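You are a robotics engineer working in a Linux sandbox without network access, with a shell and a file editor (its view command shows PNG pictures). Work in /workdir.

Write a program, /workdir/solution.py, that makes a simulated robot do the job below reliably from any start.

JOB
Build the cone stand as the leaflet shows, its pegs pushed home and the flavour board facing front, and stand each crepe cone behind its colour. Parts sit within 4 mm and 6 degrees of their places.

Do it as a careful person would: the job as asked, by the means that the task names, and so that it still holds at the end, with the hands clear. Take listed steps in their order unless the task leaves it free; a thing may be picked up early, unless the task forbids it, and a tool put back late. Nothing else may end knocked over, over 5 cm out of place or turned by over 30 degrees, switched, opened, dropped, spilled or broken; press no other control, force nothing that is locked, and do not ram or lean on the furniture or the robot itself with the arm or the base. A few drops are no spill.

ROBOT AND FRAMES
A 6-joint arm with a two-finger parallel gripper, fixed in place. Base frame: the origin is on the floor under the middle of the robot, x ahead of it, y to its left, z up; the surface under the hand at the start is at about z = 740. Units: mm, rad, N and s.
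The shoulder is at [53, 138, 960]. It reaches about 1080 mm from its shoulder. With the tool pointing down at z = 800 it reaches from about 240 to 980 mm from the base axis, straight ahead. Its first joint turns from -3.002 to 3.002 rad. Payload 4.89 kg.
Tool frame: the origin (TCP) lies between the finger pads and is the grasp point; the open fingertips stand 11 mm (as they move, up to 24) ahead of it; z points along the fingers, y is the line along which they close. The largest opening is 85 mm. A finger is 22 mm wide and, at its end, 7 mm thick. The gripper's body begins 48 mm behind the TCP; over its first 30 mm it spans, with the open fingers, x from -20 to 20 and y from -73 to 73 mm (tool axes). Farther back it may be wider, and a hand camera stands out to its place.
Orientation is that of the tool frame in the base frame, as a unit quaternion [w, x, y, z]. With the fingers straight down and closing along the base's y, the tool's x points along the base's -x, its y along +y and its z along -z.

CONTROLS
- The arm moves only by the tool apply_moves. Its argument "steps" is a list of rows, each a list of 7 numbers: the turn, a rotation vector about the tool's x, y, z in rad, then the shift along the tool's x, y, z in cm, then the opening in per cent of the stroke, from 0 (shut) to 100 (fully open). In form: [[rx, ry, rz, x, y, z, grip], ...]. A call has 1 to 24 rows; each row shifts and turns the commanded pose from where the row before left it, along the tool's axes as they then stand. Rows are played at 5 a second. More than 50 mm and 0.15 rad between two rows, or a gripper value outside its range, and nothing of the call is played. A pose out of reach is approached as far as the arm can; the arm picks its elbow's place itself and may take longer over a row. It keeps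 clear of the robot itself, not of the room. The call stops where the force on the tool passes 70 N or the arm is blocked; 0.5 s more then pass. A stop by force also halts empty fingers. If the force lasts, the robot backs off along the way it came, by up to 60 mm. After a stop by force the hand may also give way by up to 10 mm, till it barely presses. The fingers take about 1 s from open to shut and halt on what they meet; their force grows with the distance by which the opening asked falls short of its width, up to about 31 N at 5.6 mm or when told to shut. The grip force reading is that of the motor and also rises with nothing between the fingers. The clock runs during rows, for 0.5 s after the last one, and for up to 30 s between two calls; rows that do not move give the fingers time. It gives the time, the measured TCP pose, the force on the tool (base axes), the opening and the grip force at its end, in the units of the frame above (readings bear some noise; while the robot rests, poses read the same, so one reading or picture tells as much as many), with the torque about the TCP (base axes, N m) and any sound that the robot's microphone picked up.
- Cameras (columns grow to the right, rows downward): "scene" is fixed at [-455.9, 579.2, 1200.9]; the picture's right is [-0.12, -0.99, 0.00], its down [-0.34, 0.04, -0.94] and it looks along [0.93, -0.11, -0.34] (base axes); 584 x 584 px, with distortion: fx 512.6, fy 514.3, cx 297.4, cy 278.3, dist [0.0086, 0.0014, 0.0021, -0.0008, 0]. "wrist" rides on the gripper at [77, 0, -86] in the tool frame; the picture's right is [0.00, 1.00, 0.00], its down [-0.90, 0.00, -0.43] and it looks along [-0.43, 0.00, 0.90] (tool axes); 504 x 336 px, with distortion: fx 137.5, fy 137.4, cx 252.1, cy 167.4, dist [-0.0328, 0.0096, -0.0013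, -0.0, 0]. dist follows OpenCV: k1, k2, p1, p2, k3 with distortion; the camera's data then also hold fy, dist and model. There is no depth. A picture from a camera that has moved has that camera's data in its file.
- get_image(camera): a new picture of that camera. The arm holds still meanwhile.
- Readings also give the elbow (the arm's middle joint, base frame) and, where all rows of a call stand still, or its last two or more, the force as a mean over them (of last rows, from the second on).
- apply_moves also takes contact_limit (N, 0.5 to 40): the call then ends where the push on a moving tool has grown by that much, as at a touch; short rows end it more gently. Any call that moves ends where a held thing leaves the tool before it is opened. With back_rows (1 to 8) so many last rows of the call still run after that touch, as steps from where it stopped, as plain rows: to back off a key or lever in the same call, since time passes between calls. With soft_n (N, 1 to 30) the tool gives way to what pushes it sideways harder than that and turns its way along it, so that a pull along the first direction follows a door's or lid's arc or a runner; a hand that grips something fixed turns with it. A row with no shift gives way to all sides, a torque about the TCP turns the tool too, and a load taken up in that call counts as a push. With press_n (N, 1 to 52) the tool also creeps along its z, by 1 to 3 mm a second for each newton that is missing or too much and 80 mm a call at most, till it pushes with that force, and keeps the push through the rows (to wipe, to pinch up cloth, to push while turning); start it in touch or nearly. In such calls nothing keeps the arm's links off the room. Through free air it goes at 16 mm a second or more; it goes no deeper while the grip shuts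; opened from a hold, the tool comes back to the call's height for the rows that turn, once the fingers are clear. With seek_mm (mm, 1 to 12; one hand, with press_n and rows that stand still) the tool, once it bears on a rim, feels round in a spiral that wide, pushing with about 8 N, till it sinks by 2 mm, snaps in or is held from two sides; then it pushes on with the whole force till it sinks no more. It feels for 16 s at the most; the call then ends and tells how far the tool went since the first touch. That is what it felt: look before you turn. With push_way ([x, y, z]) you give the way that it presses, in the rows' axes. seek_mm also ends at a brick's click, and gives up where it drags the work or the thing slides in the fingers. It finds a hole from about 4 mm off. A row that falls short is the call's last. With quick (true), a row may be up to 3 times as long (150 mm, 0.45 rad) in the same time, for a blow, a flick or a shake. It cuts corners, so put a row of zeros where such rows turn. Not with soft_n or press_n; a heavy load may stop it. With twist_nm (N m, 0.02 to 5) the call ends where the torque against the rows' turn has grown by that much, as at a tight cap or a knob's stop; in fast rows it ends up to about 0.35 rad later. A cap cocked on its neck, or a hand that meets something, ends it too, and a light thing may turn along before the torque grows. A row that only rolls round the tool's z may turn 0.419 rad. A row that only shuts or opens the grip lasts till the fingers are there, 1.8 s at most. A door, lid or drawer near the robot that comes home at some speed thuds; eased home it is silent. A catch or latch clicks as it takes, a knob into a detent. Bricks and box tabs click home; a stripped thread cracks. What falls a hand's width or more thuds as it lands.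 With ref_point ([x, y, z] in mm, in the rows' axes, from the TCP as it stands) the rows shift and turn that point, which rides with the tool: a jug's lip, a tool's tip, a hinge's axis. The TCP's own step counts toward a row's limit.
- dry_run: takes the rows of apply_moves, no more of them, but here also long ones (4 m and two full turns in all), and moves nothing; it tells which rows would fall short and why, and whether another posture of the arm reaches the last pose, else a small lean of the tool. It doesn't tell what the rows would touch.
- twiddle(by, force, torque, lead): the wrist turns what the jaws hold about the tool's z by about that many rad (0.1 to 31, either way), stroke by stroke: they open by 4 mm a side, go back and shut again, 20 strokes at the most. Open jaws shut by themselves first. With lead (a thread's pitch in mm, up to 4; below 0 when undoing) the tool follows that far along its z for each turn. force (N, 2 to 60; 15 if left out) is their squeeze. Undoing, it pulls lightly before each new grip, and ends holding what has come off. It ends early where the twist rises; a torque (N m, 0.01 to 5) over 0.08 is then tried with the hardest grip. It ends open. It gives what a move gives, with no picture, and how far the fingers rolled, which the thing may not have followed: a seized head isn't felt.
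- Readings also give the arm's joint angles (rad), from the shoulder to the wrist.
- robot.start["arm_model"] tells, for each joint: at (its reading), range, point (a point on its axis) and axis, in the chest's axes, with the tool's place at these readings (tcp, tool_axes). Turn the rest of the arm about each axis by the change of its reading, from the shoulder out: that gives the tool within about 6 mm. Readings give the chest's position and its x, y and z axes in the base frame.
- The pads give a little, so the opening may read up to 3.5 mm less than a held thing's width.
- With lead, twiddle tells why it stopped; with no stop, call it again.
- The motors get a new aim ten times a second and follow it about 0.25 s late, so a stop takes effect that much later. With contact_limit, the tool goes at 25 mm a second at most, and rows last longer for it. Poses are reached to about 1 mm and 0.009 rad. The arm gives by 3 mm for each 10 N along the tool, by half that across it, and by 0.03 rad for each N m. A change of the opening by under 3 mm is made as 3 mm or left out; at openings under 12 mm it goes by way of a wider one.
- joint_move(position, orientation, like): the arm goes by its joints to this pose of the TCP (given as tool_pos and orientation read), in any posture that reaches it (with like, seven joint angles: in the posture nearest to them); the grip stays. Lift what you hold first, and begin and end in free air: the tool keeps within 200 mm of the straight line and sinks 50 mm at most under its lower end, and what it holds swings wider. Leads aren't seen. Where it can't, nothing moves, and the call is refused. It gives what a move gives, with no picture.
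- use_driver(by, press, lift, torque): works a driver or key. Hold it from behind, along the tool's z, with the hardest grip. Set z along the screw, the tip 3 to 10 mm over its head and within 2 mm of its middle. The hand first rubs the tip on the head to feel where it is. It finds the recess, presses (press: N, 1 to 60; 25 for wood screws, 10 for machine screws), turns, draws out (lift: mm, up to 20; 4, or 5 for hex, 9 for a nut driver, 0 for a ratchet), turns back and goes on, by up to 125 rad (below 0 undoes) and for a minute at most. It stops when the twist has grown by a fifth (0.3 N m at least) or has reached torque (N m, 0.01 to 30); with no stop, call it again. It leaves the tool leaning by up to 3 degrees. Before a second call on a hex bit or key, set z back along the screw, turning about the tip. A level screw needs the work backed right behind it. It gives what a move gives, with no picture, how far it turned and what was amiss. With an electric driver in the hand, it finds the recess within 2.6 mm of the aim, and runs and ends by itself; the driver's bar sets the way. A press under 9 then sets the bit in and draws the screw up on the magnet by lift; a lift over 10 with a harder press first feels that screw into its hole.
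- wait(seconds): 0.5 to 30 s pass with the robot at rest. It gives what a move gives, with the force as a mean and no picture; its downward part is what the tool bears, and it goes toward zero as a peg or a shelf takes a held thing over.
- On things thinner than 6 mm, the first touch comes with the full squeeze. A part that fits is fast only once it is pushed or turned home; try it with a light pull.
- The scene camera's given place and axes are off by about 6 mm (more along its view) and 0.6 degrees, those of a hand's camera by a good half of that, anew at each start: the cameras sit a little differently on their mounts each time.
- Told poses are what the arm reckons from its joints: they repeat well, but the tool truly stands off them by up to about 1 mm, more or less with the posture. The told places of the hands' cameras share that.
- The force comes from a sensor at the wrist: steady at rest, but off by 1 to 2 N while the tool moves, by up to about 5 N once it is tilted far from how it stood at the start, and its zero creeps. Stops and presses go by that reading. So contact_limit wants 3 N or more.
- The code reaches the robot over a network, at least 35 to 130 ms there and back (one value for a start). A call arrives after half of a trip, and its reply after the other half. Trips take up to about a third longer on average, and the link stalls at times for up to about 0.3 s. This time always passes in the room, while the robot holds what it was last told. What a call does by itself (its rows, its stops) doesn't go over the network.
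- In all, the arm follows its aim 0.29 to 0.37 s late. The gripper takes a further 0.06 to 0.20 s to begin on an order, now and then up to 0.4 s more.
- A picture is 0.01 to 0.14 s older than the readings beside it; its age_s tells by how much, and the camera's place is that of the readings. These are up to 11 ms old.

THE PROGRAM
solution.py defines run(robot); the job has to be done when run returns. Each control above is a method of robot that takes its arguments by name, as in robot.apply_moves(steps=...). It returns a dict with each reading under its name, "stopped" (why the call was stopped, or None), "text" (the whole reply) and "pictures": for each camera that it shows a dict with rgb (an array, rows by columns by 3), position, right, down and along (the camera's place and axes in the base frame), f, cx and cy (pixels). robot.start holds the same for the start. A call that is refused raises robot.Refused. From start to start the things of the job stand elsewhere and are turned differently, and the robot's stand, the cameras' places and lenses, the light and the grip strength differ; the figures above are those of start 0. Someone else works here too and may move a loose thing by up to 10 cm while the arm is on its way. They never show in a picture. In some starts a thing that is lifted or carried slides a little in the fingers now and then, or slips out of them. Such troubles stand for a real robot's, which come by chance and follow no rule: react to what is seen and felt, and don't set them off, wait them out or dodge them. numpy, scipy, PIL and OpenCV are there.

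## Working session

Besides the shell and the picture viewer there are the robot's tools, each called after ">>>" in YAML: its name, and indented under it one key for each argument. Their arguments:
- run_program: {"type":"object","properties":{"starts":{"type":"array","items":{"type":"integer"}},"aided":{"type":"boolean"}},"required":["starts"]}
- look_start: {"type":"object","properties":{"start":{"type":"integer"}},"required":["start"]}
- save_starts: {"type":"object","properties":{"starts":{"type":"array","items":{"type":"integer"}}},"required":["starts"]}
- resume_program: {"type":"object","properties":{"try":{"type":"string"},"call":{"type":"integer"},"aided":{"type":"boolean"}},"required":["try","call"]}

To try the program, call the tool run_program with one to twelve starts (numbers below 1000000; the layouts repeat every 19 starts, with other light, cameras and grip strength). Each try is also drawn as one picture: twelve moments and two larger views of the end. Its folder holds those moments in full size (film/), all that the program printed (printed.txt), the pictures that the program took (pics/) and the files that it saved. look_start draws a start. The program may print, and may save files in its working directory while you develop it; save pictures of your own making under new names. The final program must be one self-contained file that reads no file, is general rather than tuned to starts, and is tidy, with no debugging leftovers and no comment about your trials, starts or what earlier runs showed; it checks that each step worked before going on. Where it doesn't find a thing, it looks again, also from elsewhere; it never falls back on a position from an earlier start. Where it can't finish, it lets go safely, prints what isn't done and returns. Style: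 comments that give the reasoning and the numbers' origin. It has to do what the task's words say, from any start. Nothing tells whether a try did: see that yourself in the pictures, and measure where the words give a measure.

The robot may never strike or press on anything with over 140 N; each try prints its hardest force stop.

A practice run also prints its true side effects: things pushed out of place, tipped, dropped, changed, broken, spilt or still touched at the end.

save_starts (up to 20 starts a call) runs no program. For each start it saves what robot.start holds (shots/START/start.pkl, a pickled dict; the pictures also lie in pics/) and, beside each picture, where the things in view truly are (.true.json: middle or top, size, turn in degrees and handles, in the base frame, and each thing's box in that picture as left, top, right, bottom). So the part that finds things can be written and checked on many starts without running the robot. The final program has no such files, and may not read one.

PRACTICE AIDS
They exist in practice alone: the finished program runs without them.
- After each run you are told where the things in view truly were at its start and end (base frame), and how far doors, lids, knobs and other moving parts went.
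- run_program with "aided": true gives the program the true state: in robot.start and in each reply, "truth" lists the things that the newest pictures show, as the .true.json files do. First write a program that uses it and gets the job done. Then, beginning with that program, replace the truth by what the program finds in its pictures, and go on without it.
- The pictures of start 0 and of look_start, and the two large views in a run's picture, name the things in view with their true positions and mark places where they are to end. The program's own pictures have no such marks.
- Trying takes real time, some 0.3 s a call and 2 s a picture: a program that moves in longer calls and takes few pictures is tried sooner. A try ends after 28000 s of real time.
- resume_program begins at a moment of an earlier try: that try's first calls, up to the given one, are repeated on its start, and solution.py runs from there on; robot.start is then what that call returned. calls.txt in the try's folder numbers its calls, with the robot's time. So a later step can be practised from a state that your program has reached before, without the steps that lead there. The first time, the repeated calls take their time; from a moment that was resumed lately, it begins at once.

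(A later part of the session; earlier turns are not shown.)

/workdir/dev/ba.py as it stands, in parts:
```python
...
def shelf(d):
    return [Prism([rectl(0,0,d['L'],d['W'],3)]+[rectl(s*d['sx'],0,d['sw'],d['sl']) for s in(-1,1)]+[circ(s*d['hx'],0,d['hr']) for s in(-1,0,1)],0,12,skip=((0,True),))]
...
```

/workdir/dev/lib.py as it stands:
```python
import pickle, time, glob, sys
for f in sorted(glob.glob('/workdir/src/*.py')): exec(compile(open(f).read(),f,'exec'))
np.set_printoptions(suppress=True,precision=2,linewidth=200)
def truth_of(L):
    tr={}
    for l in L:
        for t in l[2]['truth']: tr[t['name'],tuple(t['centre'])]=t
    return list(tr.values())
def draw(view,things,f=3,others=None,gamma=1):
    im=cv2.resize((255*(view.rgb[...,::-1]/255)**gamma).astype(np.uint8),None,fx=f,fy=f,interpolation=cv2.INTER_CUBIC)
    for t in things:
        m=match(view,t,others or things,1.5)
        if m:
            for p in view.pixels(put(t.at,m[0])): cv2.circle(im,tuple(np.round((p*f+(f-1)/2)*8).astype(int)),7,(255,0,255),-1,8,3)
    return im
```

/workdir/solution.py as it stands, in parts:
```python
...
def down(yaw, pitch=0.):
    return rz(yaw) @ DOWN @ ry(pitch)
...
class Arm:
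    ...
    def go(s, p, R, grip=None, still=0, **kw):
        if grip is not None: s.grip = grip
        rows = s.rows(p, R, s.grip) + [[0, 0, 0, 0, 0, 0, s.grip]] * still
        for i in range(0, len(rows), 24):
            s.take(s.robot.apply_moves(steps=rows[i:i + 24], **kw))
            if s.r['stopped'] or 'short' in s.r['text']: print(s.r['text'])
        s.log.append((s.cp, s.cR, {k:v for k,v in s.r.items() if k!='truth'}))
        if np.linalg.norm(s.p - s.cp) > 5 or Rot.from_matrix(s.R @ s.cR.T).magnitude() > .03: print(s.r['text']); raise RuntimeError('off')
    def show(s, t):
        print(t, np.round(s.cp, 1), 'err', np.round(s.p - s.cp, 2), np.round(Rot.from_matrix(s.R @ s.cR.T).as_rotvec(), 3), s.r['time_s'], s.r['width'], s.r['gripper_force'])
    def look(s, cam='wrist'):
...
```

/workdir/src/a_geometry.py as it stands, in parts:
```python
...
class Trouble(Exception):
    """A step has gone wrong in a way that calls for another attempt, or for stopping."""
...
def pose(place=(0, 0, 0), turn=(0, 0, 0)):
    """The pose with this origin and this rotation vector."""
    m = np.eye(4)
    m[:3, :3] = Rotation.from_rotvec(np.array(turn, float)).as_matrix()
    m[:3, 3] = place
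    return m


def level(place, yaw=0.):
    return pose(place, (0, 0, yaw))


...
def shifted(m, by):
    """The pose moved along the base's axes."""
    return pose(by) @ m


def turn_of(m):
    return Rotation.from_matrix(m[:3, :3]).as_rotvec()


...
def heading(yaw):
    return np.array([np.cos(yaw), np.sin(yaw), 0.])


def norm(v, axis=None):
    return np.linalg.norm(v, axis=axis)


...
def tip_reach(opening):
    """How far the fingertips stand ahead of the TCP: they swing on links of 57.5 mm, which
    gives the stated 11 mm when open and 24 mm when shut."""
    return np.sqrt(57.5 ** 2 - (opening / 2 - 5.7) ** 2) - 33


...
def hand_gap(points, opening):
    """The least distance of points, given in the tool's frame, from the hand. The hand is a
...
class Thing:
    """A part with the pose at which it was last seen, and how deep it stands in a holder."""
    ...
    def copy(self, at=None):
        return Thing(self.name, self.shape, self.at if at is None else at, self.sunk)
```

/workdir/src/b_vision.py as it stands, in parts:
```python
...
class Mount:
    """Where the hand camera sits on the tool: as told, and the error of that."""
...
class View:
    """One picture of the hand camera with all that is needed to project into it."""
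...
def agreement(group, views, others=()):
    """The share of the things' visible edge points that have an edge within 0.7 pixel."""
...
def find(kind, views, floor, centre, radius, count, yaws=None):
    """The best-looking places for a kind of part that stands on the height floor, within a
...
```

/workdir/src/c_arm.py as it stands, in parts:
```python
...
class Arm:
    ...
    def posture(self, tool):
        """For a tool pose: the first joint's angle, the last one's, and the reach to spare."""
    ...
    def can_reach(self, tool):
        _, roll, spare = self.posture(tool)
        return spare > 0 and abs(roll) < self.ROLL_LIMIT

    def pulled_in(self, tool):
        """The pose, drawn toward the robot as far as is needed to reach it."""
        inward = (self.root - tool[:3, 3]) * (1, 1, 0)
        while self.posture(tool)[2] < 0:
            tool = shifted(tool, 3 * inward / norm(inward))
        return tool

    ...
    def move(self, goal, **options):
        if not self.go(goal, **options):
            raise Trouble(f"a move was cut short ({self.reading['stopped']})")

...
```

```bash
cd /workdir && cat > src/d_job.py <<'E'


# ------------------------------------------------------------------------- grips and places

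class Handling:
    """How a kind of part is taken: its width between the pads, the opening on the way to it,
    how far it is lifted straight up, and the grips, as (cost, tool pose in the part's frame)."""

    def __init__(self, width, opening, lift, grips):
        self.width, self.opening, self.lift, self.grips = width, opening, lift, grips


def pinch(tips, yaw, tilt, width):
    """The tool pose that has its fingertips at this point once they are shut on the width."""
    return down(tips, yaw, tilt) @ pose((0, 0, -tip_reach(width)))


BOTH_WAYS = (0., np.pi)
HANDLING = {
    # Between the step and the back tenon, which is nearly over the centre of mass.
    "cheek": Handling(9, 30, 40, [
        (abs(tilt) * 60, pinch((0, 12, SHOULDERS[1] - 25), yaw + np.pi / 2, tilt, 9))
        for yaw in BOTH_WAYS for tilt in (0, -.15, .15)]),
    "shelf": Handling(56, 70, 30, [
        (abs(x) / 5, pinch((x, 0, 2), yaw, 0, 56)) for yaw in BOTH_WAYS for x in (0, -20, 20)]),
    # The pads end 1.5 mm behind the head's face, so that the head meets the tenon first.
    "peg": Handling(16, 30, 30, [(0, pinch((PEG_HEAD[0] + 12.5, 0, 2), yaw, 0, 16))
                                 for yaw in BOTH_WAYS]),
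    # By its top edge only, as the fingers' links have little room in front of the shelf.
    "board": Handling(8, 26, 30, [
        (abs(x) / 5, pinch((x, 0, BOARD_HEIGHT - 8), yaw, 0, 8))
        for yaw in BOTH_WAYS for x in (0, -20, 20, -40, 40)]),
    # By the rim, so that it hangs upright. Far cones are only reached with a tilted hand.
    "cone": Handling(50, 62, 145, [
        (abs(tilt) * 12, down((0, 0, CONE.RIM - 1), 0, tilt) @ pose((0, 0, 9 - tip_reach(50))))
        for tilt in np.arange(-4, 5) * .125])}

FOOT = PLINTH_TOP - GROOVE_DEPTH  # the height at which the cheeks and the board stand
ROW_Y = (CHEEK_Y - TENON_Y, CHEEK_Y + TENON_Y)  # front and back
SHELF_TOP = [FOOT + z + SHELF_THICK for z in SHOULDERS]
CONE_SINKS = 84.  # the cone is as wide as its hole this far over its tip
TENON_FACE = CHEEK_X + 4.5


def turned(m, count):
    """The poses that look the same for a part with this many symmetries."""
    return [m @ level(0, 2 * np.pi * i / count) for i in range(count)]


# -------------------------------------------------------------------------------------- job

class Job:
    COUNTS = {"shelf": 2, "cheek": 2, "board": 1, "peg": 4, "cone": 6}
    SYMMETRY = {"cone": 36}
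    CARRY = 225.  # over the table: clears the back row of cones, at 209 mm the tallest thing

    def __init__(self, robot):
        self.arm = Arm(robot)
        self.table = 740.
        self.plinth = None
        self.loose, self.built = [], []
        self.held, self.hold = None, None  # the part in the hand, and its pose in the tool

    @property
    def things(self):
        return [self.plinth] + self.built + self.loose

    # ---------------------------------------------------------------------------- moving

    def travel(self, goal):
        """Rises, crosses over everything, and comes down at the goal."""
        arm = self.arm
        if norm((goal - arm.aim)[:2, 3]) > 15 or norm(turn_of(inv(goal) @ arm.aim)) > .15:
            hang = 30.
            if self.held:
                lowest = put(arm.aim @ self.hold, self.held.shape.skin)[:, 2].min()
                hang = max(hang, arm.aim[2, 3] - lowest)
            for end in (arm.aim, goal):
                rise = max(0., self.table + self.CARRY + hang - end[2, 3])
                if rise or end is goal:
                    arm.move(arm.pulled_in(shifted(end, rise * UP)))
        arm.move(goal, rest=1)

    def look(self):
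        view = self.arm.look()
        if self.held:
            self.held.at = view.tool @ self.hold
        return view

    def look_from(self, goal):
        self.travel(self.arm.pulled_in(goal))
        return self.look()

    # --------------------------------------------------------------------------- finding

    def survey(self):
        """Finds all parts from high above and calibrates the camera on the plinth."""
        views = [self.look_from(down(r * heading(az) + (self.table + 360) * UP, az, tilt))
                 for az, r, tilt in ((0, 640, 0), (.44, 600, 0), (.87, 600, 0), (1.31, 640, 0),
                                     (1.22, 760, .26), (.73, 720, .26), (.26, 780, .26))]
        middle = np.array([480., 400.])
        self.plinth = find(KINDS["plinth"], views, self.table, middle, 620, 1)[0][1]
        self.calibrate()
        for name, count in self.COUNTS.items():
            self.loose += [t for _, t in find(KINDS[name], views, self.table, middle, 620, count)]

    def calibrate(self):
        arm, plinth = self.arm, self.plinth
        swing = arm.posture(down(plinth.place, 0))[0]
        views = []
        for turn, tilt in ((-1.9, 0), (0, .3), (0, -.45), (1.9, 0)):
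            tool = down(plinth.place + 255 * UP, swing + turn, tilt)
            views.append(self.look_from(shifted(tool, (50 - 280 * tilt) * heading(swing + turn))))
        trials = []
        for at in turned(plinth.at, 2):
            arm.mount.error = np.eye(4)
            trial = plinth.copy(at)
            fit([trial], views[1:3])
            calibrate(arm.mount, views, [trial], [])
            trials.append((agreement([trial], views), trial, arm.mount.error))
        print("calibration", [round(t[0], 2) for t in trials])
        _, self.plinth, arm.mount.error = max(trials, key=lambda t: t[0])
        self.table = self.plinth.place[2]

    def spot(self, thing, views, radius=40, yaws=None):
        """Finds a loose part anew near its last place. Returns the agreement."""
        kind = KINDS[thing.name]
        others = [t for t in self.things if t is not thing]
        found = [t for _, t in find(kind, views, self.table, thing.place, radius, 3, yaws)]
        trials = [thing.copy()] + [
            t for t in found
            if all(norm((t.place - o.place)[:2]) > kind.apart / 2 for o in others
                   if o.name == t.name)]
        scores = [fit([t], views, others) for t in trials]
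        best = int(np.argmax(scores))
        print("   spot", thing.name, np.round(scores, 2),
              np.round(trials[best].place - thing.place, 1))
        if scores[best] > .4:
            thing.at = trials[best].at
        return scores[best]

    def see_stand(self, view):
        group = [self.plinth] + [t for t in self.built if t.name in ("cheek", "shelf")]
        before = self.plinth.at
        others = self.loose + [t for t in self.built if t not in group]
        score = fit(group, [view], others, (8, 8, 1, 0, 0, .1))
        change = self.plinth.at @ inv(before)
        for thing in self.built:
            if thing not in group:
                thing.at = change @ thing.at
        d = inv(before) @ self.plinth.at
        print("   stand", round(score, 2), np.round(d[:3, 3], 2), np.round(turn_of(d), 4))
        return score

    def see_held(self, view):
        thing = self.held
        leeway = (3, 3, 4, .06, .06, 0) if thing.name == "cone" else (4, .4, 4, .004, .05, .004)
        before = self.hold
        score = fit([thing], [view], self.things, leeway, frame=view.tool)
        self.hold = inv(view.tool) @ thing.at
        d = self.hold @ inv(before)
        print("   held", round(score, 2), np.round(d[:3, 3], 2), np.round(turn_of(d), 4))
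        return score

    # -------------------------------------------------------------------------- planning

    def hindrance(self, tool, lift, opening, thing):
        """A cost for gripping or letting go at this tool pose: more, the closer things stand."""
        if not (self.arm.can_reach(tool) and self.arm.can_reach(shifted(tool, lift * UP))):
            return np.inf
        near = [put(t.at, t.shape.skin) for t in self.things
                if t is not thing and norm((t.place - tool[:3, 3])[:2]) < 280]
        points = put(inv(tool), np.vstack(near + [np.empty((0, 3))]))
        points = points[(norm(points[:, :2], 1) < 120) & (points[:, 2] < 35)]
        lack = max(0., 8 - hand_gap(points, opening))
        return lack ** 2 / 4 + max(0., abs(self.arm.posture(tool)[1]) - 2.5) * 4

    def plan(self, thing, seats, rise):
        """The best grip, as a tool pose in the part's frame, and the seat that goes with it."""
        handling = HANDLING[thing.name]
        best = (np.inf, None, None, None)
        for cost, grip in sorted(handling.grips, key=lambda g: g[0]):
            if cost >= best[0]:
                break
            starts = turned(thing.at, self.SYMMETRY.get(thing.name, 1))
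            takes = [self.hindrance(at @ grip, handling.lift, handling.opening, thing)
                     for at in starts]
            if min(takes) == np.inf:
                continue
            leaves = [self.hindrance(self.plinth.at @ seat @ grip, rise, handling.width + 6, thing)
                      for seat in seats]
            cost += min(takes) + min(leaves)
            if cost < best[0]:
                best = (cost, starts[np.argmin(takes)], grip, seats[np.argmin(leaves)])
        if best[1] is None:
            raise Trouble(f"no grip on the {thing.name} is within reach")
        print("   plan", thing.name, round(best[0], 1))
        thing.at = best[1]
        return best[2:]

    # ------------------------------------------------------------------- taking, placing

    def take(self, thing, seats, rise):
        """Picks the part up in a grip that suits one of the seats, and returns that seat."""
        arm, handling = self.arm, HANDLING[thing.name]
        arm.opening = handling.opening
        for _ in range(6):
            grip, seat = self.plan(thing, seats, rise)
            tool = thing.at @ grip
            top = put(thing.at, thing.shape.skin)[:, 2].max()
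            clear = top + 6 + tip_reach(handling.opening) - tool[2, 3]
            for height, slack in ((clear + 70, 8), (clear, 2)):
                view = self.look_from(shifted(tool, height * UP))
                before = tool
                self.spot(thing, [view])
                tool = thing.at @ grip
                if norm((tool - before)[:3, 3]) > slack:
                    break
            else:
                break
        arm.move(shifted(tool, (clear - 3) * UP), step=10)
        arm.move(tool, step=5, contact_limit=8)
        width = arm.grip(self.squeeze(thing))
        print("   gripped", width, arm.reading["gripper_force"], arm.force)
        self.loose.remove(thing)
        self.held, self.hold = thing, inv(arm.at) @ thing.at
        self.hold[1, 3] -= (put(self.hold, grip[:3, 3]))[1]
        thing.sunk = 0.
        arm.move(shifted(tool, handling.lift * UP), step=10)
        print("   lifted", arm.width, arm.force)
        self.see_held(self.look())
        return seat

    def squeeze(self, thing):
        return 47 if thing.name == "cone" else 0

    def tool_for(self, seat, offset=(0, 0, 0)):
        """The tool pose that puts the held part at the seat, plus an offset in the stand's axes."""
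        return self.plinth.at @ pose(offset) @ seat @ inv(self.hold)

    def miss(self, seat):
        """Where the held part stands from its seat, in the stand's axes."""
        at = inv(self.plinth.at) @ self.arm.at @ self.hold
        return at[:3, 3] - seat[:3, 3], turn_of(at @ inv(seat))

    def hover(self, seat, offset):
        for extra in (30, 0, 0, 0):
            goal = self.tool_for(seat, offset + extra * UP)
            view = self.look_from(goal)
            self.see_held(view)
            self.see_stand(view)
            if not extra and norm((self.tool_for(seat, offset) - goal)[:3, 3]) < 1.5:
                break

    def let_go(self, seat, rise):
        arm, thing = self.arm, self.held
        arm.grip(max(HANDLING[thing.name].width + 6, 13))
        self.held, thing.at = None, self.plinth.at @ seat
        self.built.append(thing)
        arm.move(shifted(arm.aim, rise * UP), step=10, rest=1)
        view = self.look()
        self.see_stand(view)
        trial = thing.copy()
        score = fit([trial], [view], [t for t in self.things if t is not thing],
                    (3, 3, 5, .03, .03, .03))
        d = inv(thing.at) @ trial.at
        print("   placed", round(score, 2), np.round(d[:3, 3], 2), np.round(turn_of(d), 4))

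    def insert(self, thing, seats, depth):
        arm = self.arm
        seat = self.take(thing, seats, depth + 10)
        self.hover(seat, (depth + 10) * UP)
        arm.move(self.tool_for(seat, (depth + 10) * UP), step=5)
        arm.move(self.tool_for(seat, (depth + 3) * UP), step=5)
        print("   before", *self.miss(seat), arm.force)
        arm.go(self.tool_for(seat, -4 * UP), step=2, contact_limit=6)
        print("   after", *self.miss(seat), arm.force, arm.reading["torque"], arm.reading["text"])
        self.let_go(seat, 60)

    def peg(self, thing, seat):
        arm = self.arm
        self.take(thing, [seat], 30)
        out = seat[:3, 0]
        self.hover(seat, 25 * out + 8 * UP)
        arm.move(self.tool_for(seat, 25 * out + .8 * UP), step=5)
        print("   before", *self.miss(seat), arm.force)
        arm.go(self.tool_for(seat, -4 * out + .8 * UP), step=2, contact_limit=8)
        print("   after", *self.miss(seat), arm.force, arm.reading["torque"], arm.reading["text"])
        self.let_go(seat, 60)

    def nearest(self, name, seat, colour=None):
        place = (self.plinth.at @ seat)[:3, 3]
        return min((t for t in self.loose if t.name == name and t.colour == colour),
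                   key=lambda t: norm(t.place - place))

    def build(self):
        self.survey()
        for x in (CHEEK_X, -CHEEK_X):
            seat = level((x, CHEEK_Y, FOOT))
            self.insert(self.nearest("cheek", seat), [seat], GROOVE_DEPTH)
        for y, top in zip(ROW_Y, SHELF_TOP):
            seat = level((0, y, top - SHELF_THICK))
            self.insert(self.nearest("shelf", seat), turned(seat, 2), TENON_HEIGHT)
        for (y, top), yaw in itertools.product(zip(ROW_Y, SHELF_TOP), BOTH_WAYS):
            seat = level((0, y, top), yaw) @ pose((TENON_FACE - PEG_HEAD[0], 0, 0))
            self.peg(self.nearest("peg", seat), seat)
        seat = level((0, BOARD_Y, FOOT))
        self.insert(self.nearest("board", seat), [seat], GROOVE_DEPTH)
        for row in (1, 0):
            for x in (0, -HOLE_PITCH, HOLE_PITCH):
                seat = level((x, ROW_Y[row], SHELF_TOP[row] - CONE_SINKS))
                self.insert(self.nearest("cone", seat), turned(seat, 36), CONE_SINKS)


def run(robot):
    try:
        Job(robot).build()
    except Trouble as trouble:
        print("Not done:", trouble)
E
cat > dev/hook.py <<'E'


# ---- development hooks (not part of the final program)
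import pickle, time, traceback
np.set_printoptions(suppress=True, precision=3, linewidth=200)
LOG = {'views': [], 'fits': [], 'truth': []}
_look, _fit, _run = Arm.look, fit, run
def _snap(ts): return [(t.name, t.at.copy(), t.sunk) for t in ts if t is not None]
def look(self):
    r = self.robot.get_image(camera='wrist')
    v = View(r['pictures']['wrist'], self.reading, self.mount); v.index = len(LOG['views'])
    LOG['views'].append((r['pictures']['wrist'], {k: x for k, x in self.reading.items() if k not in ('truth', 'pictures', 'arm_model')}, r.get('truth')))
    LOG['mount'] = self.mount
    print('  #%d t=%.0f' % (v.index, self.reading['time_s']), end='')
    return v
Arm.look = look
def fit(group, views, others=(), leeway=ON_TABLE, reaches=COARSE, frame=None):
    a = _snap(group); q = _fit(group, views, others, leeway, reaches, frame)
    LOG['fits'].append(dict(views=[v.index for v in views], start=a, end=_snap(group), others=_snap(others), leeway=leeway, reaches=reaches, frame=frame, q=q))
    return q
def run(robot):
    t0 = time.process_time()
    try: _run(robot)
    except Exception: print(traceback.format_exc())
    finally:
        if 'mount' in LOG: LOG['mount'] = dict(LOG['mount'].__dict__)
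        pickle.dump(LOG, open('log.pkl', 'wb')); print('cpu %.0f' % (time.process_time() - t0))
E
cat > build.sh <<'E'
#!/bin/sh
# build.sh [dev files...]: concatenates the sources into solution.py
cd /workdir && cat src/*.py "$@" > solution.py && python3 -m py_compile solution.py && rm -rf __pycache__ && wc -l solution.py
E
chmod +x build.sh; ./build.sh dev/hook.py
```

```text
1148 solution.py
```

>>> run_program:
  starts: [4]
  aided: true

```text
start 4: the program ran to its end; ended at 688 s after 421 calls; force stops 0; side effects: none; picture: runs/007_start4/film.png
truly, at the start (base frame, mm): stand plinth middle [530.0, 400.0, 753.0], turned -40.0 degrees; stand cheek middle [345.0, 584.0, 825.0], turned -55.0 degrees; stand cheek middle [377.0, 538.0, 825.0], turned -55.0 degrees; cone shelf middle [283.0, 376.0, 746.0], turned -62.0 degrees; locking peg middle [144.0, 510.0, 748.0], turned 62.0 degrees; locking peg middle [649.0, -23.0, 748.0], turned 87.0 degrees; red crepe cone middle [789.0, 188.0, 814.0], turned -32.0 degrees; yellow crepe cone middle [811.0, 84.0, 814.0], turned -32.0 degrees; brown crepe cone middle [686.0, 162.0, 814.0], turned -32.0 degrees; cone shelf middle [535.0, 146.0, 746.0], turned 133.0 degrees; locking peg middle [187.0, 562.0, 748.0], turned 137.0 degrees; locking peg middle [568.0, 9.0, 748.0], turned -43.0 degrees; red crepe cone middle [851.0, 148.0, 814.0], turned -32.0 degrees; yellow crepe cone middle [748.0, 123.0, 814.0], turned -32.0 degrees; brown crepe cone middle [726.0, 227.0, 814.0], turned -32.0 degrees; flavour board middle [276.0, 666.0, 773.0], turned 14.0 degrees
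truly, at the end (base frame, mm): stand plinth middle [530.0, 400.0, 753.0], turned -39.0 degrees; stand cheek middle [456.0, 480.0, 838.0], turned -40.0 degrees; stand cheek middle [625.0, 335.0, 829.0], turned -39.0 degrees; cone shelf middle [490.0, 347.0, 835.0], turned 136.0 degrees; locking peg middle [217.0, 461.0, 748.0], turned 60.0 degrees; locking peg middle [699.0, 307.0, 748.0], turned -22.0 degrees; red crepe cone middle [625.0, 409.0, 783.0], turned -61.0 degrees; yellow crepe cone middle [560.0, 332.0, 835.0], turned 56.0 degrees; brown crepe cone middle [519.0, 523.0, 790.0], turned 123.0 degrees; cone shelf middle [554.0, 388.0, 872.0], turned -43.0 degrees; locking peg middle [375.0, 305.0, 748.0], turned 44.0 degrees; red crepe cone middle [473.0, 419.0, 835.0], turned -29.0 degrees; yellow crepe cone middle [524.0, 381.0, 833.0], turned -5.0 degrees; brown crepe cone middle [590.0, 449.0, 792.0], turned -39.0 degrees; flavour board middle [450.0, 309.0, 744.0], turned -40.0 degrees; leaflet middle [706.0, 543.0, 873.0], turned -45.0 degrees
7]
  #113 t=624   held 0.81 [-0.5   0.07  0.53] [ 0.004  0.002 -0.   ]
   stand 0.37 [ 0.14  1.32 -0.04] [0.    0.    0.012]
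   before [ 0.805  0.626 86.68 ] [ 0.003 -0.003 -0.004] [-0.4  0.3  0.2]
   after [ 0.549  1.936 -1.419] [ 0.005 -0.002 -0.004] [-0.4  0.8  0.1] [-0.02, -0.12, 0.02] time_s: 638.0
tool_pos: [465.8, 417.6, 905.7]
orientation: [0.005, -0.018, 1.0, 0.002]
contact_force: [-0.4, 0.8, 0.1]
torque: [-0.02, -0.12, 0.02]
width: 49.2
gripper_force: 8.6
joint angles: [0.569, 0.328, 0.0, 1.826, 2.166, 1.573, 0.532]
elbow: [172.1, 79.8, 1362.0]
joints allow a turn about the tool's z of: [2.443, -3.491]
chest position: [0.1, -0.0, 960.1]
chest axes: [[1.0, 0.0, 0.0], [0.0, 1.0, 0.0], [0.0, 0.0, 1.0]]
stopped in row 22: the force on the tool changed by as much as was asked; the commanded pose now lies on the row's line, as far along as the tool got
  #114 t=642   stand 0.39 [-0.83  1.66 -0.77] [0.    0.    0.026]
   placed 0.78 [ 6.79  1.13 -1.92] [ 0.008 -0.029 -0.   ]
   plan cone 0.0
  #115 t=648   spot cone [0.71 0.71] [-0.2 -0.6  0. ]
  #116 t=650   spot cone [0.64 0.65] [-1.  -0.1  0. ]
   gripped 49.2 8.0 [-0.8  0.7  1. ]
   lifted 49.2 [-0.7  0.6 -0.3]
  #117 t=659   held 0.79 [-0.47 -0.2  -2.79] [-0.003  0.006  0.   ]
  #118 t=666   held 0.66 [-0.32  0.68 -0.19] [ 0.008  0.011 -0.   ]
   stand 0.48 [-4.41  2.2  -0.26] [0.    0.    0.059]
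  #119 t=668   held 0.7 [-0.29 -1.19  0.39] [-0.012  0.002 -0.   ]
   stand 0.46 [-0.17 -0.82  0.5 ] [0.    0.    0.004]
  #120 t=670   held 0.75 [ 0.08  0.96 -0.13] [ 0.012  0.003 -0.   ]
   stand 0.48 [-0.18  0.31  0.02] [0.    0.    0.001]
   before [-0.117  0.223 87.498] [ 0.002 -0.002 -0.003] [-0.6  0.5 -0.1]
   after [-1.466  1.7   -1.302] [ 0.002 -0.002 -0.003] [-0.1  0.5  1. ] [-0.02, -0.11, 0.02] time_s: 684.1
tool_pos: [560.3, 326.8, 905.3]
orientation: [0.007, -0.691, 0.722, 0.007]
contact_force: [-0.1, 0.5, 1.0]
torque: [-0.02, -0.11, 0.02]
width: 49.2
gripper_force: 7.4
joint angles: [0.344, 0.36, 0.0, 1.782, 2.149, 1.553, -1.182]
elbow: [197.9, 57.0, 1358.0]
joints allow a turn about the tool's z of: [4.189, -1.745]
chest position: [0.1, -0.0, 960.1]
chest axes: [[1.0, 0.0, 0.0], [0.0, 1.0, 0.0], [0.0, 0.0, 1.0]]
stopped in row 22: the force on the tool changed by as much as was asked; the commanded pose now lies on the row's line, as far along as the tool got
  #121 t=688   stand 0.44 [ 0.37 -0.66  0.09] [ 0.     0.    -0.001]
   placed 0.66 [ 4.89 -0.4  -2.59] [-0.013 -0.022  0.   ]
cpu 61
```

```bash
cd /workdir && cat > dev/p.sh <<'E'
#!/bin/sh
grep -vE '^(tool_pos|orientation|contact_force|torque|width|gripper_force|joint|elbow|chest)' "$1"/printed.txt | cut -c1-220
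E
chmod +x dev/p.sh; dev/p.sh runs/007_start4 | head -64
```

```text
  #0 t=5  #1 t=9  #2 t=13  #3 t=17  #4 t=20  #5 t=25  #6 t=30  #7 t=36  #8 t=41  #9 t=45  #10 t=51calibration [0.75, 0.97]
   plan cheek 8.2
  #11 t=82   spot cheek [0.85 0.85 0.77] [-1.1  0.1  0. ]
  #12 t=84   spot cheek [0.81 0.82] [0.  0.1 0. ]
   gripped 9.1 30.8 [-0.4 -0.6  0.8]
   lifted 8.9 [-0.2 -0.2 -0.7]
  #13 t=93   held 0.85 [-0.43  0.2   1.09] [-0.001 -0.01   0.001]
  #14 t=100   held 0.95 [ 0.66  0.05 -0.88] [ 0.    -0.006  0.001]
   stand 0.83 [ 0.35 -0.3   0.17] [ 0.     0.    -0.001]
  #15 t=102   held 0.93 [ 0.23  0.   -0.37] [ 0.    -0.004  0.   ]
   stand 0.83 [-0.34  0.23 -0.44] [0.    0.    0.002]
   before [ 0.452 -0.422 18.973] [-0.002 -0.004 -0.001] [-0.3 -0.3 -0.8]
   after [ 0.188  0.6   -1.346] [0.008 0.004 0.   ] [-1.2  0.1  4.8] [0.19, -0.09, 0.03] time_s: 107.3
  #16 t=112   stand 0.93 [ 0.12 -0.07 -0.  ] [ 0.     0.    -0.001]
   placed 0.9 [-0.19  0.39 -0.98] [0.007 0.001 0.001]
   plan cheek 0.0
  #17 t=118   spot cheek [0.91 0.91 0.8  0.68] [1.8 2.6 0. ]
  #18 t=121   spot cheek [0.91 0.91] [-3.5 -2.3  0. ]
   plan cheek 0.0
  #19 t=123   spot cheek [0.71 0.71 0.79 0.7 ] [21.  14.5  0. ]
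  #20 t=133   spot cheek [0.53 0.89 0.49] [-19.2 -13.5   0. ]
   gripped 8.9 30.8 [ 0.3 -1.1  0.9]
   lifted 8.9 [ 0.1 -0.7 -1.1]
  #21 t=146   held 0.82 [0.17 0.2  1.22] [0.001 0.012 0.   ]
  #22 t=152   held 0.88 [ 1.34  0.02 -0.31] [ 0.    -0.021  0.001]
   stand 0.78 [-0.99 -0.14 -1.13] [0.    0.    0.001]
  #23 t=154   held 0.9 [ 0.63  0.01 -0.99] [ 0.    -0.009 -0.   ]
   stand 0.76 [ 0.91 -0.12 -0.69] [0.    0.    0.001]
  #24 t=156   held 0.87 [ 0.22 -0.02 -0.41] [ 0.    -0.005 -0.   ]
   stand 0.82 [-0.44  0.17  0.33] [ 0.     0.    -0.001]
   before [-0.588  0.201 19.065] [ 0.001 -0.001 -0.004] [-0.2  0.  -0.5]
   after [ 0.182 -0.397 15.529] [-0.003 -0.001 -0.006] [ 0.  -0.5 -1.1] [0.09, 0.0, 0.0] time_s: 161.1
stopped in row 5: the force on the tool changed by as much as was asked; the commanded pose now lies on the row's line, as far along as the tool got
  #25 t=165   stand 0.87 [ 0.01  0.14 -0.16] [ 0.     0.    -0.002]
   placed 0.83 [-0.27 -1.14 -1.56] [0.015 0.002 0.002]
   plan shelf 0.0
  #26 t=172   spot shelf [0.9 0.9] [1.6 0.4 0. ]
  #27 t=174   spot shelf [0.83] [-0.3  0.1  0. ]
   gripped 55.9 30.3 [-0.3 -0.3  0.4]
   lifted 55.9 [-0.4 -0.1 -0.9]
  #28 t=181   held 0.86 [0.17 0.15 0.32] [-0.     0.    -0.001]
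  #29 t=190   held 0.86 [ 0.03  0.02 -0.04] [ 0.  0. -0.]
   stand 0.2 [-2.68 -1.35  1.07] [ 0.     0.    -0.034]
  #30 t=192   held 0.82 [-0.22  0.    0.  ] [ 0.     0.014 -0.   ]
   stand 0.27 [0.74 0.11 1.21] [0.    0.    0.011]
   before [-0.397  0.509 34.66 ] [0.001 0.004 0.001] [-0.5 -0.2  5.4]
   after [ 0.281  0.607 34.558] [-0.002 -0.003  0.001] [0.  0.6 0.9] [0.05, -0.01, 0.0] time_s: 196.3
stopped in row 3: the force on the tool changed by as much as was asked; the commanded pose now lies on the row's line, as far along as the tool got
  #31 t=200   stand 0.35 [ 1.76 -4.74  0.73] [0.   0.   0.01]
   placed 0.41 [-1.08 -0.19  0.07] [ 0.002 -0.007  0.   ]
   plan shelf 0.0
  #32 t=210   spot shelf [0.89 0.89] [ 1.6 -0.9  0. ]
  #33 t=213   spot shelf [0.84] [-0.1  0.2  0. ]
   gripped 55.9 31.1 [0.  0.2 0.7]
   lifted 55.9 [ 0.2  0.2 -0.9]
  #34 t=219   held 0.85 [-0.2   0.15  0.28] [-0.    -0.004  0.001]
  #35 t=230   held 0.82 [-0.08  0.06  6.67] [-0.     0.002 -0.001]
   stand 0.18 [-0.75 -7.18 -0.29] [ 0.     0.    -0.044]
  #36 t=232   held 0.81 [ 0.01 -0.03  0.04] [ 0.    -0.002  0.001]
   stand 0.24 [ 2.33 -3.61 -0.19] [ 0.     0.    -0.017]
  #37 t=234   held 0.81 [ 0.   -0.02  0.03] [0.    0.001 0.   ]
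   stand 0.21 [ 1.7  -3.41 -0.08] [ 0.     0.    -0.017]
  #38 t=236   held 0.81 [-0.01  0.01 -0.03] [ 0.  0. -0.]
   stand 0.2 [ 0.54 -2.8   0.14] [ 0.     0.    -0.012]
```

View /workdir/runs/007_start4/film.png

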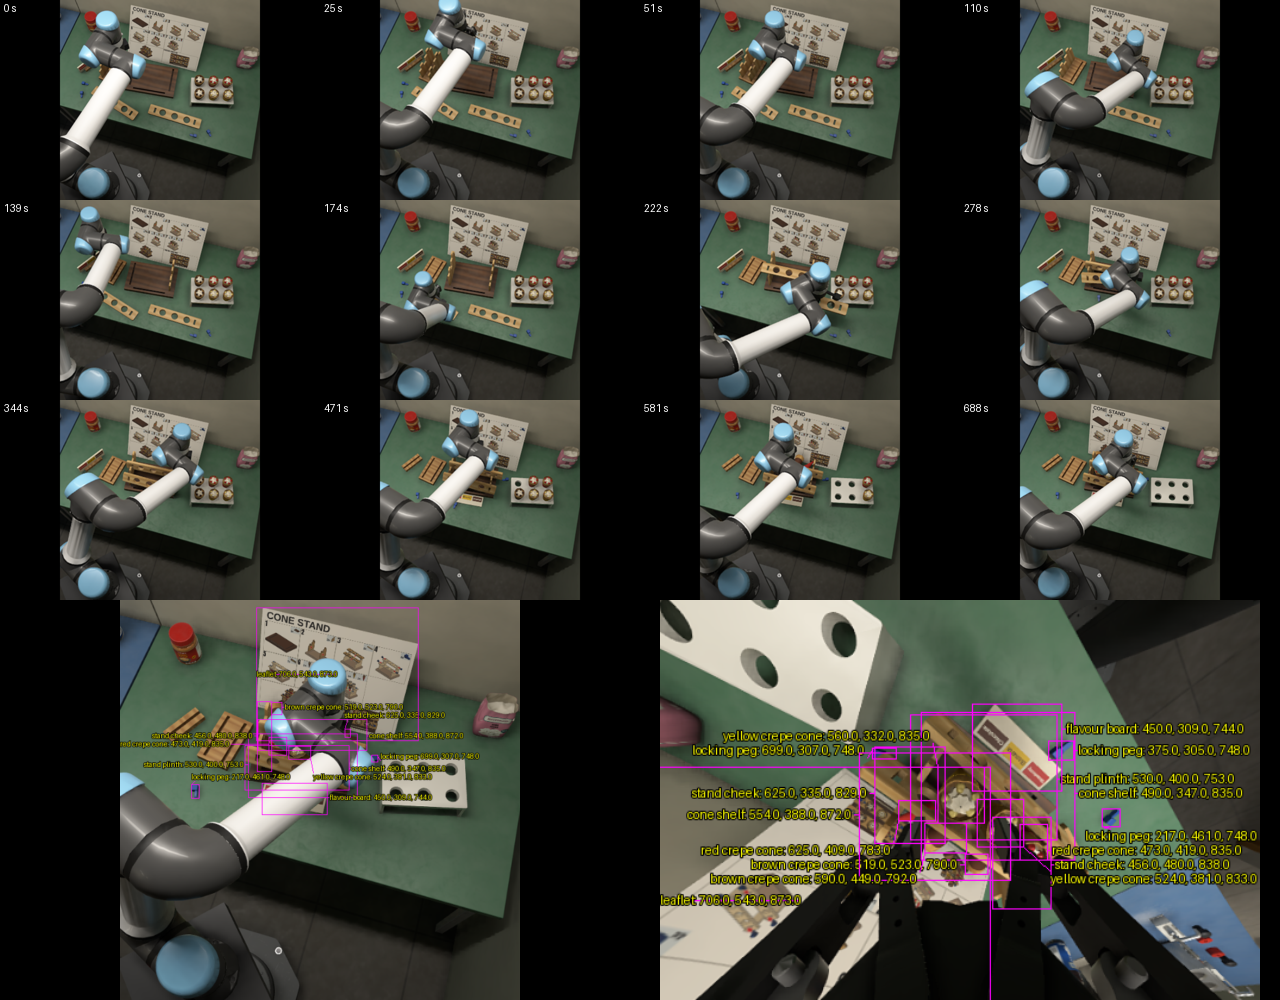

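```bash
cd /workdir && cat >> dev/lib.py <<'E'
SH={'plinth':PLINTH,'cheek':CHEEK,'shelf':SHELF,'peg':PEG,'board':BOARD,'cone':CONE}
class Log:
    def __init__(s,run):
        s.d=pickle.load(open(glob.glob(f'/workdir/runs/{run}*/log.pkl')[0],'rb')); s.m=Mount(); s.m.__dict__.update(s.d['mount']); s.fits=s.d['fits']
    def view(s,i):
        p,r,_=s.d['views'][i]; v=View(p,r,s.m); v.index=i; return v
    def things(s,snap): return [Thing(n,SH[n],a,k) for n,a,k in snap]
    def of(s,i): return [f for f in s.fits if f['views']==[i]]
    def show(s,i,f=2,gamma=.7,last=2):
        v=s.view(i); fs=s.of(i)
        if not fs: return draw(v,[],f,gamma=gamma)
        th=[]
        if any(x['frame'] is not None for x in fs) or fs[0]['end'][0][0]=='plinth':
            for x in fs: th+=s.things(x['end'])
        else: th=s.things(max(fs,key=lambda x:x['q'])['end'])
        im=draw(v,th,f,th+s.things(fs[-1]['others']),gamma); cv2.putText(im,str(i),(5,25),0,1,(0,255,255),2); return im
def sheet(ims,cols=2,name='a'):
    ims=list(ims)
    while len(ims)%cols: ims.append(ims[0]*0)
    cv2.imwrite(f'/workdir/v/{name}.png',np.vstack([np.hstack(ims[i:i+cols]) for i in range(0,len(ims),cols)]))
E
cat > dev/show.py <<'E'
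exec(open('/workdir/dev/lib.py').read())
L=Log(sys.argv[1]); ids=list(map(int,sys.argv[2:])); sheet([L.show(i) for i in ids],min(2,len(ids)))
E
python3 dev/show.py 007 19 24 25 30
```

```text
(no output)
```

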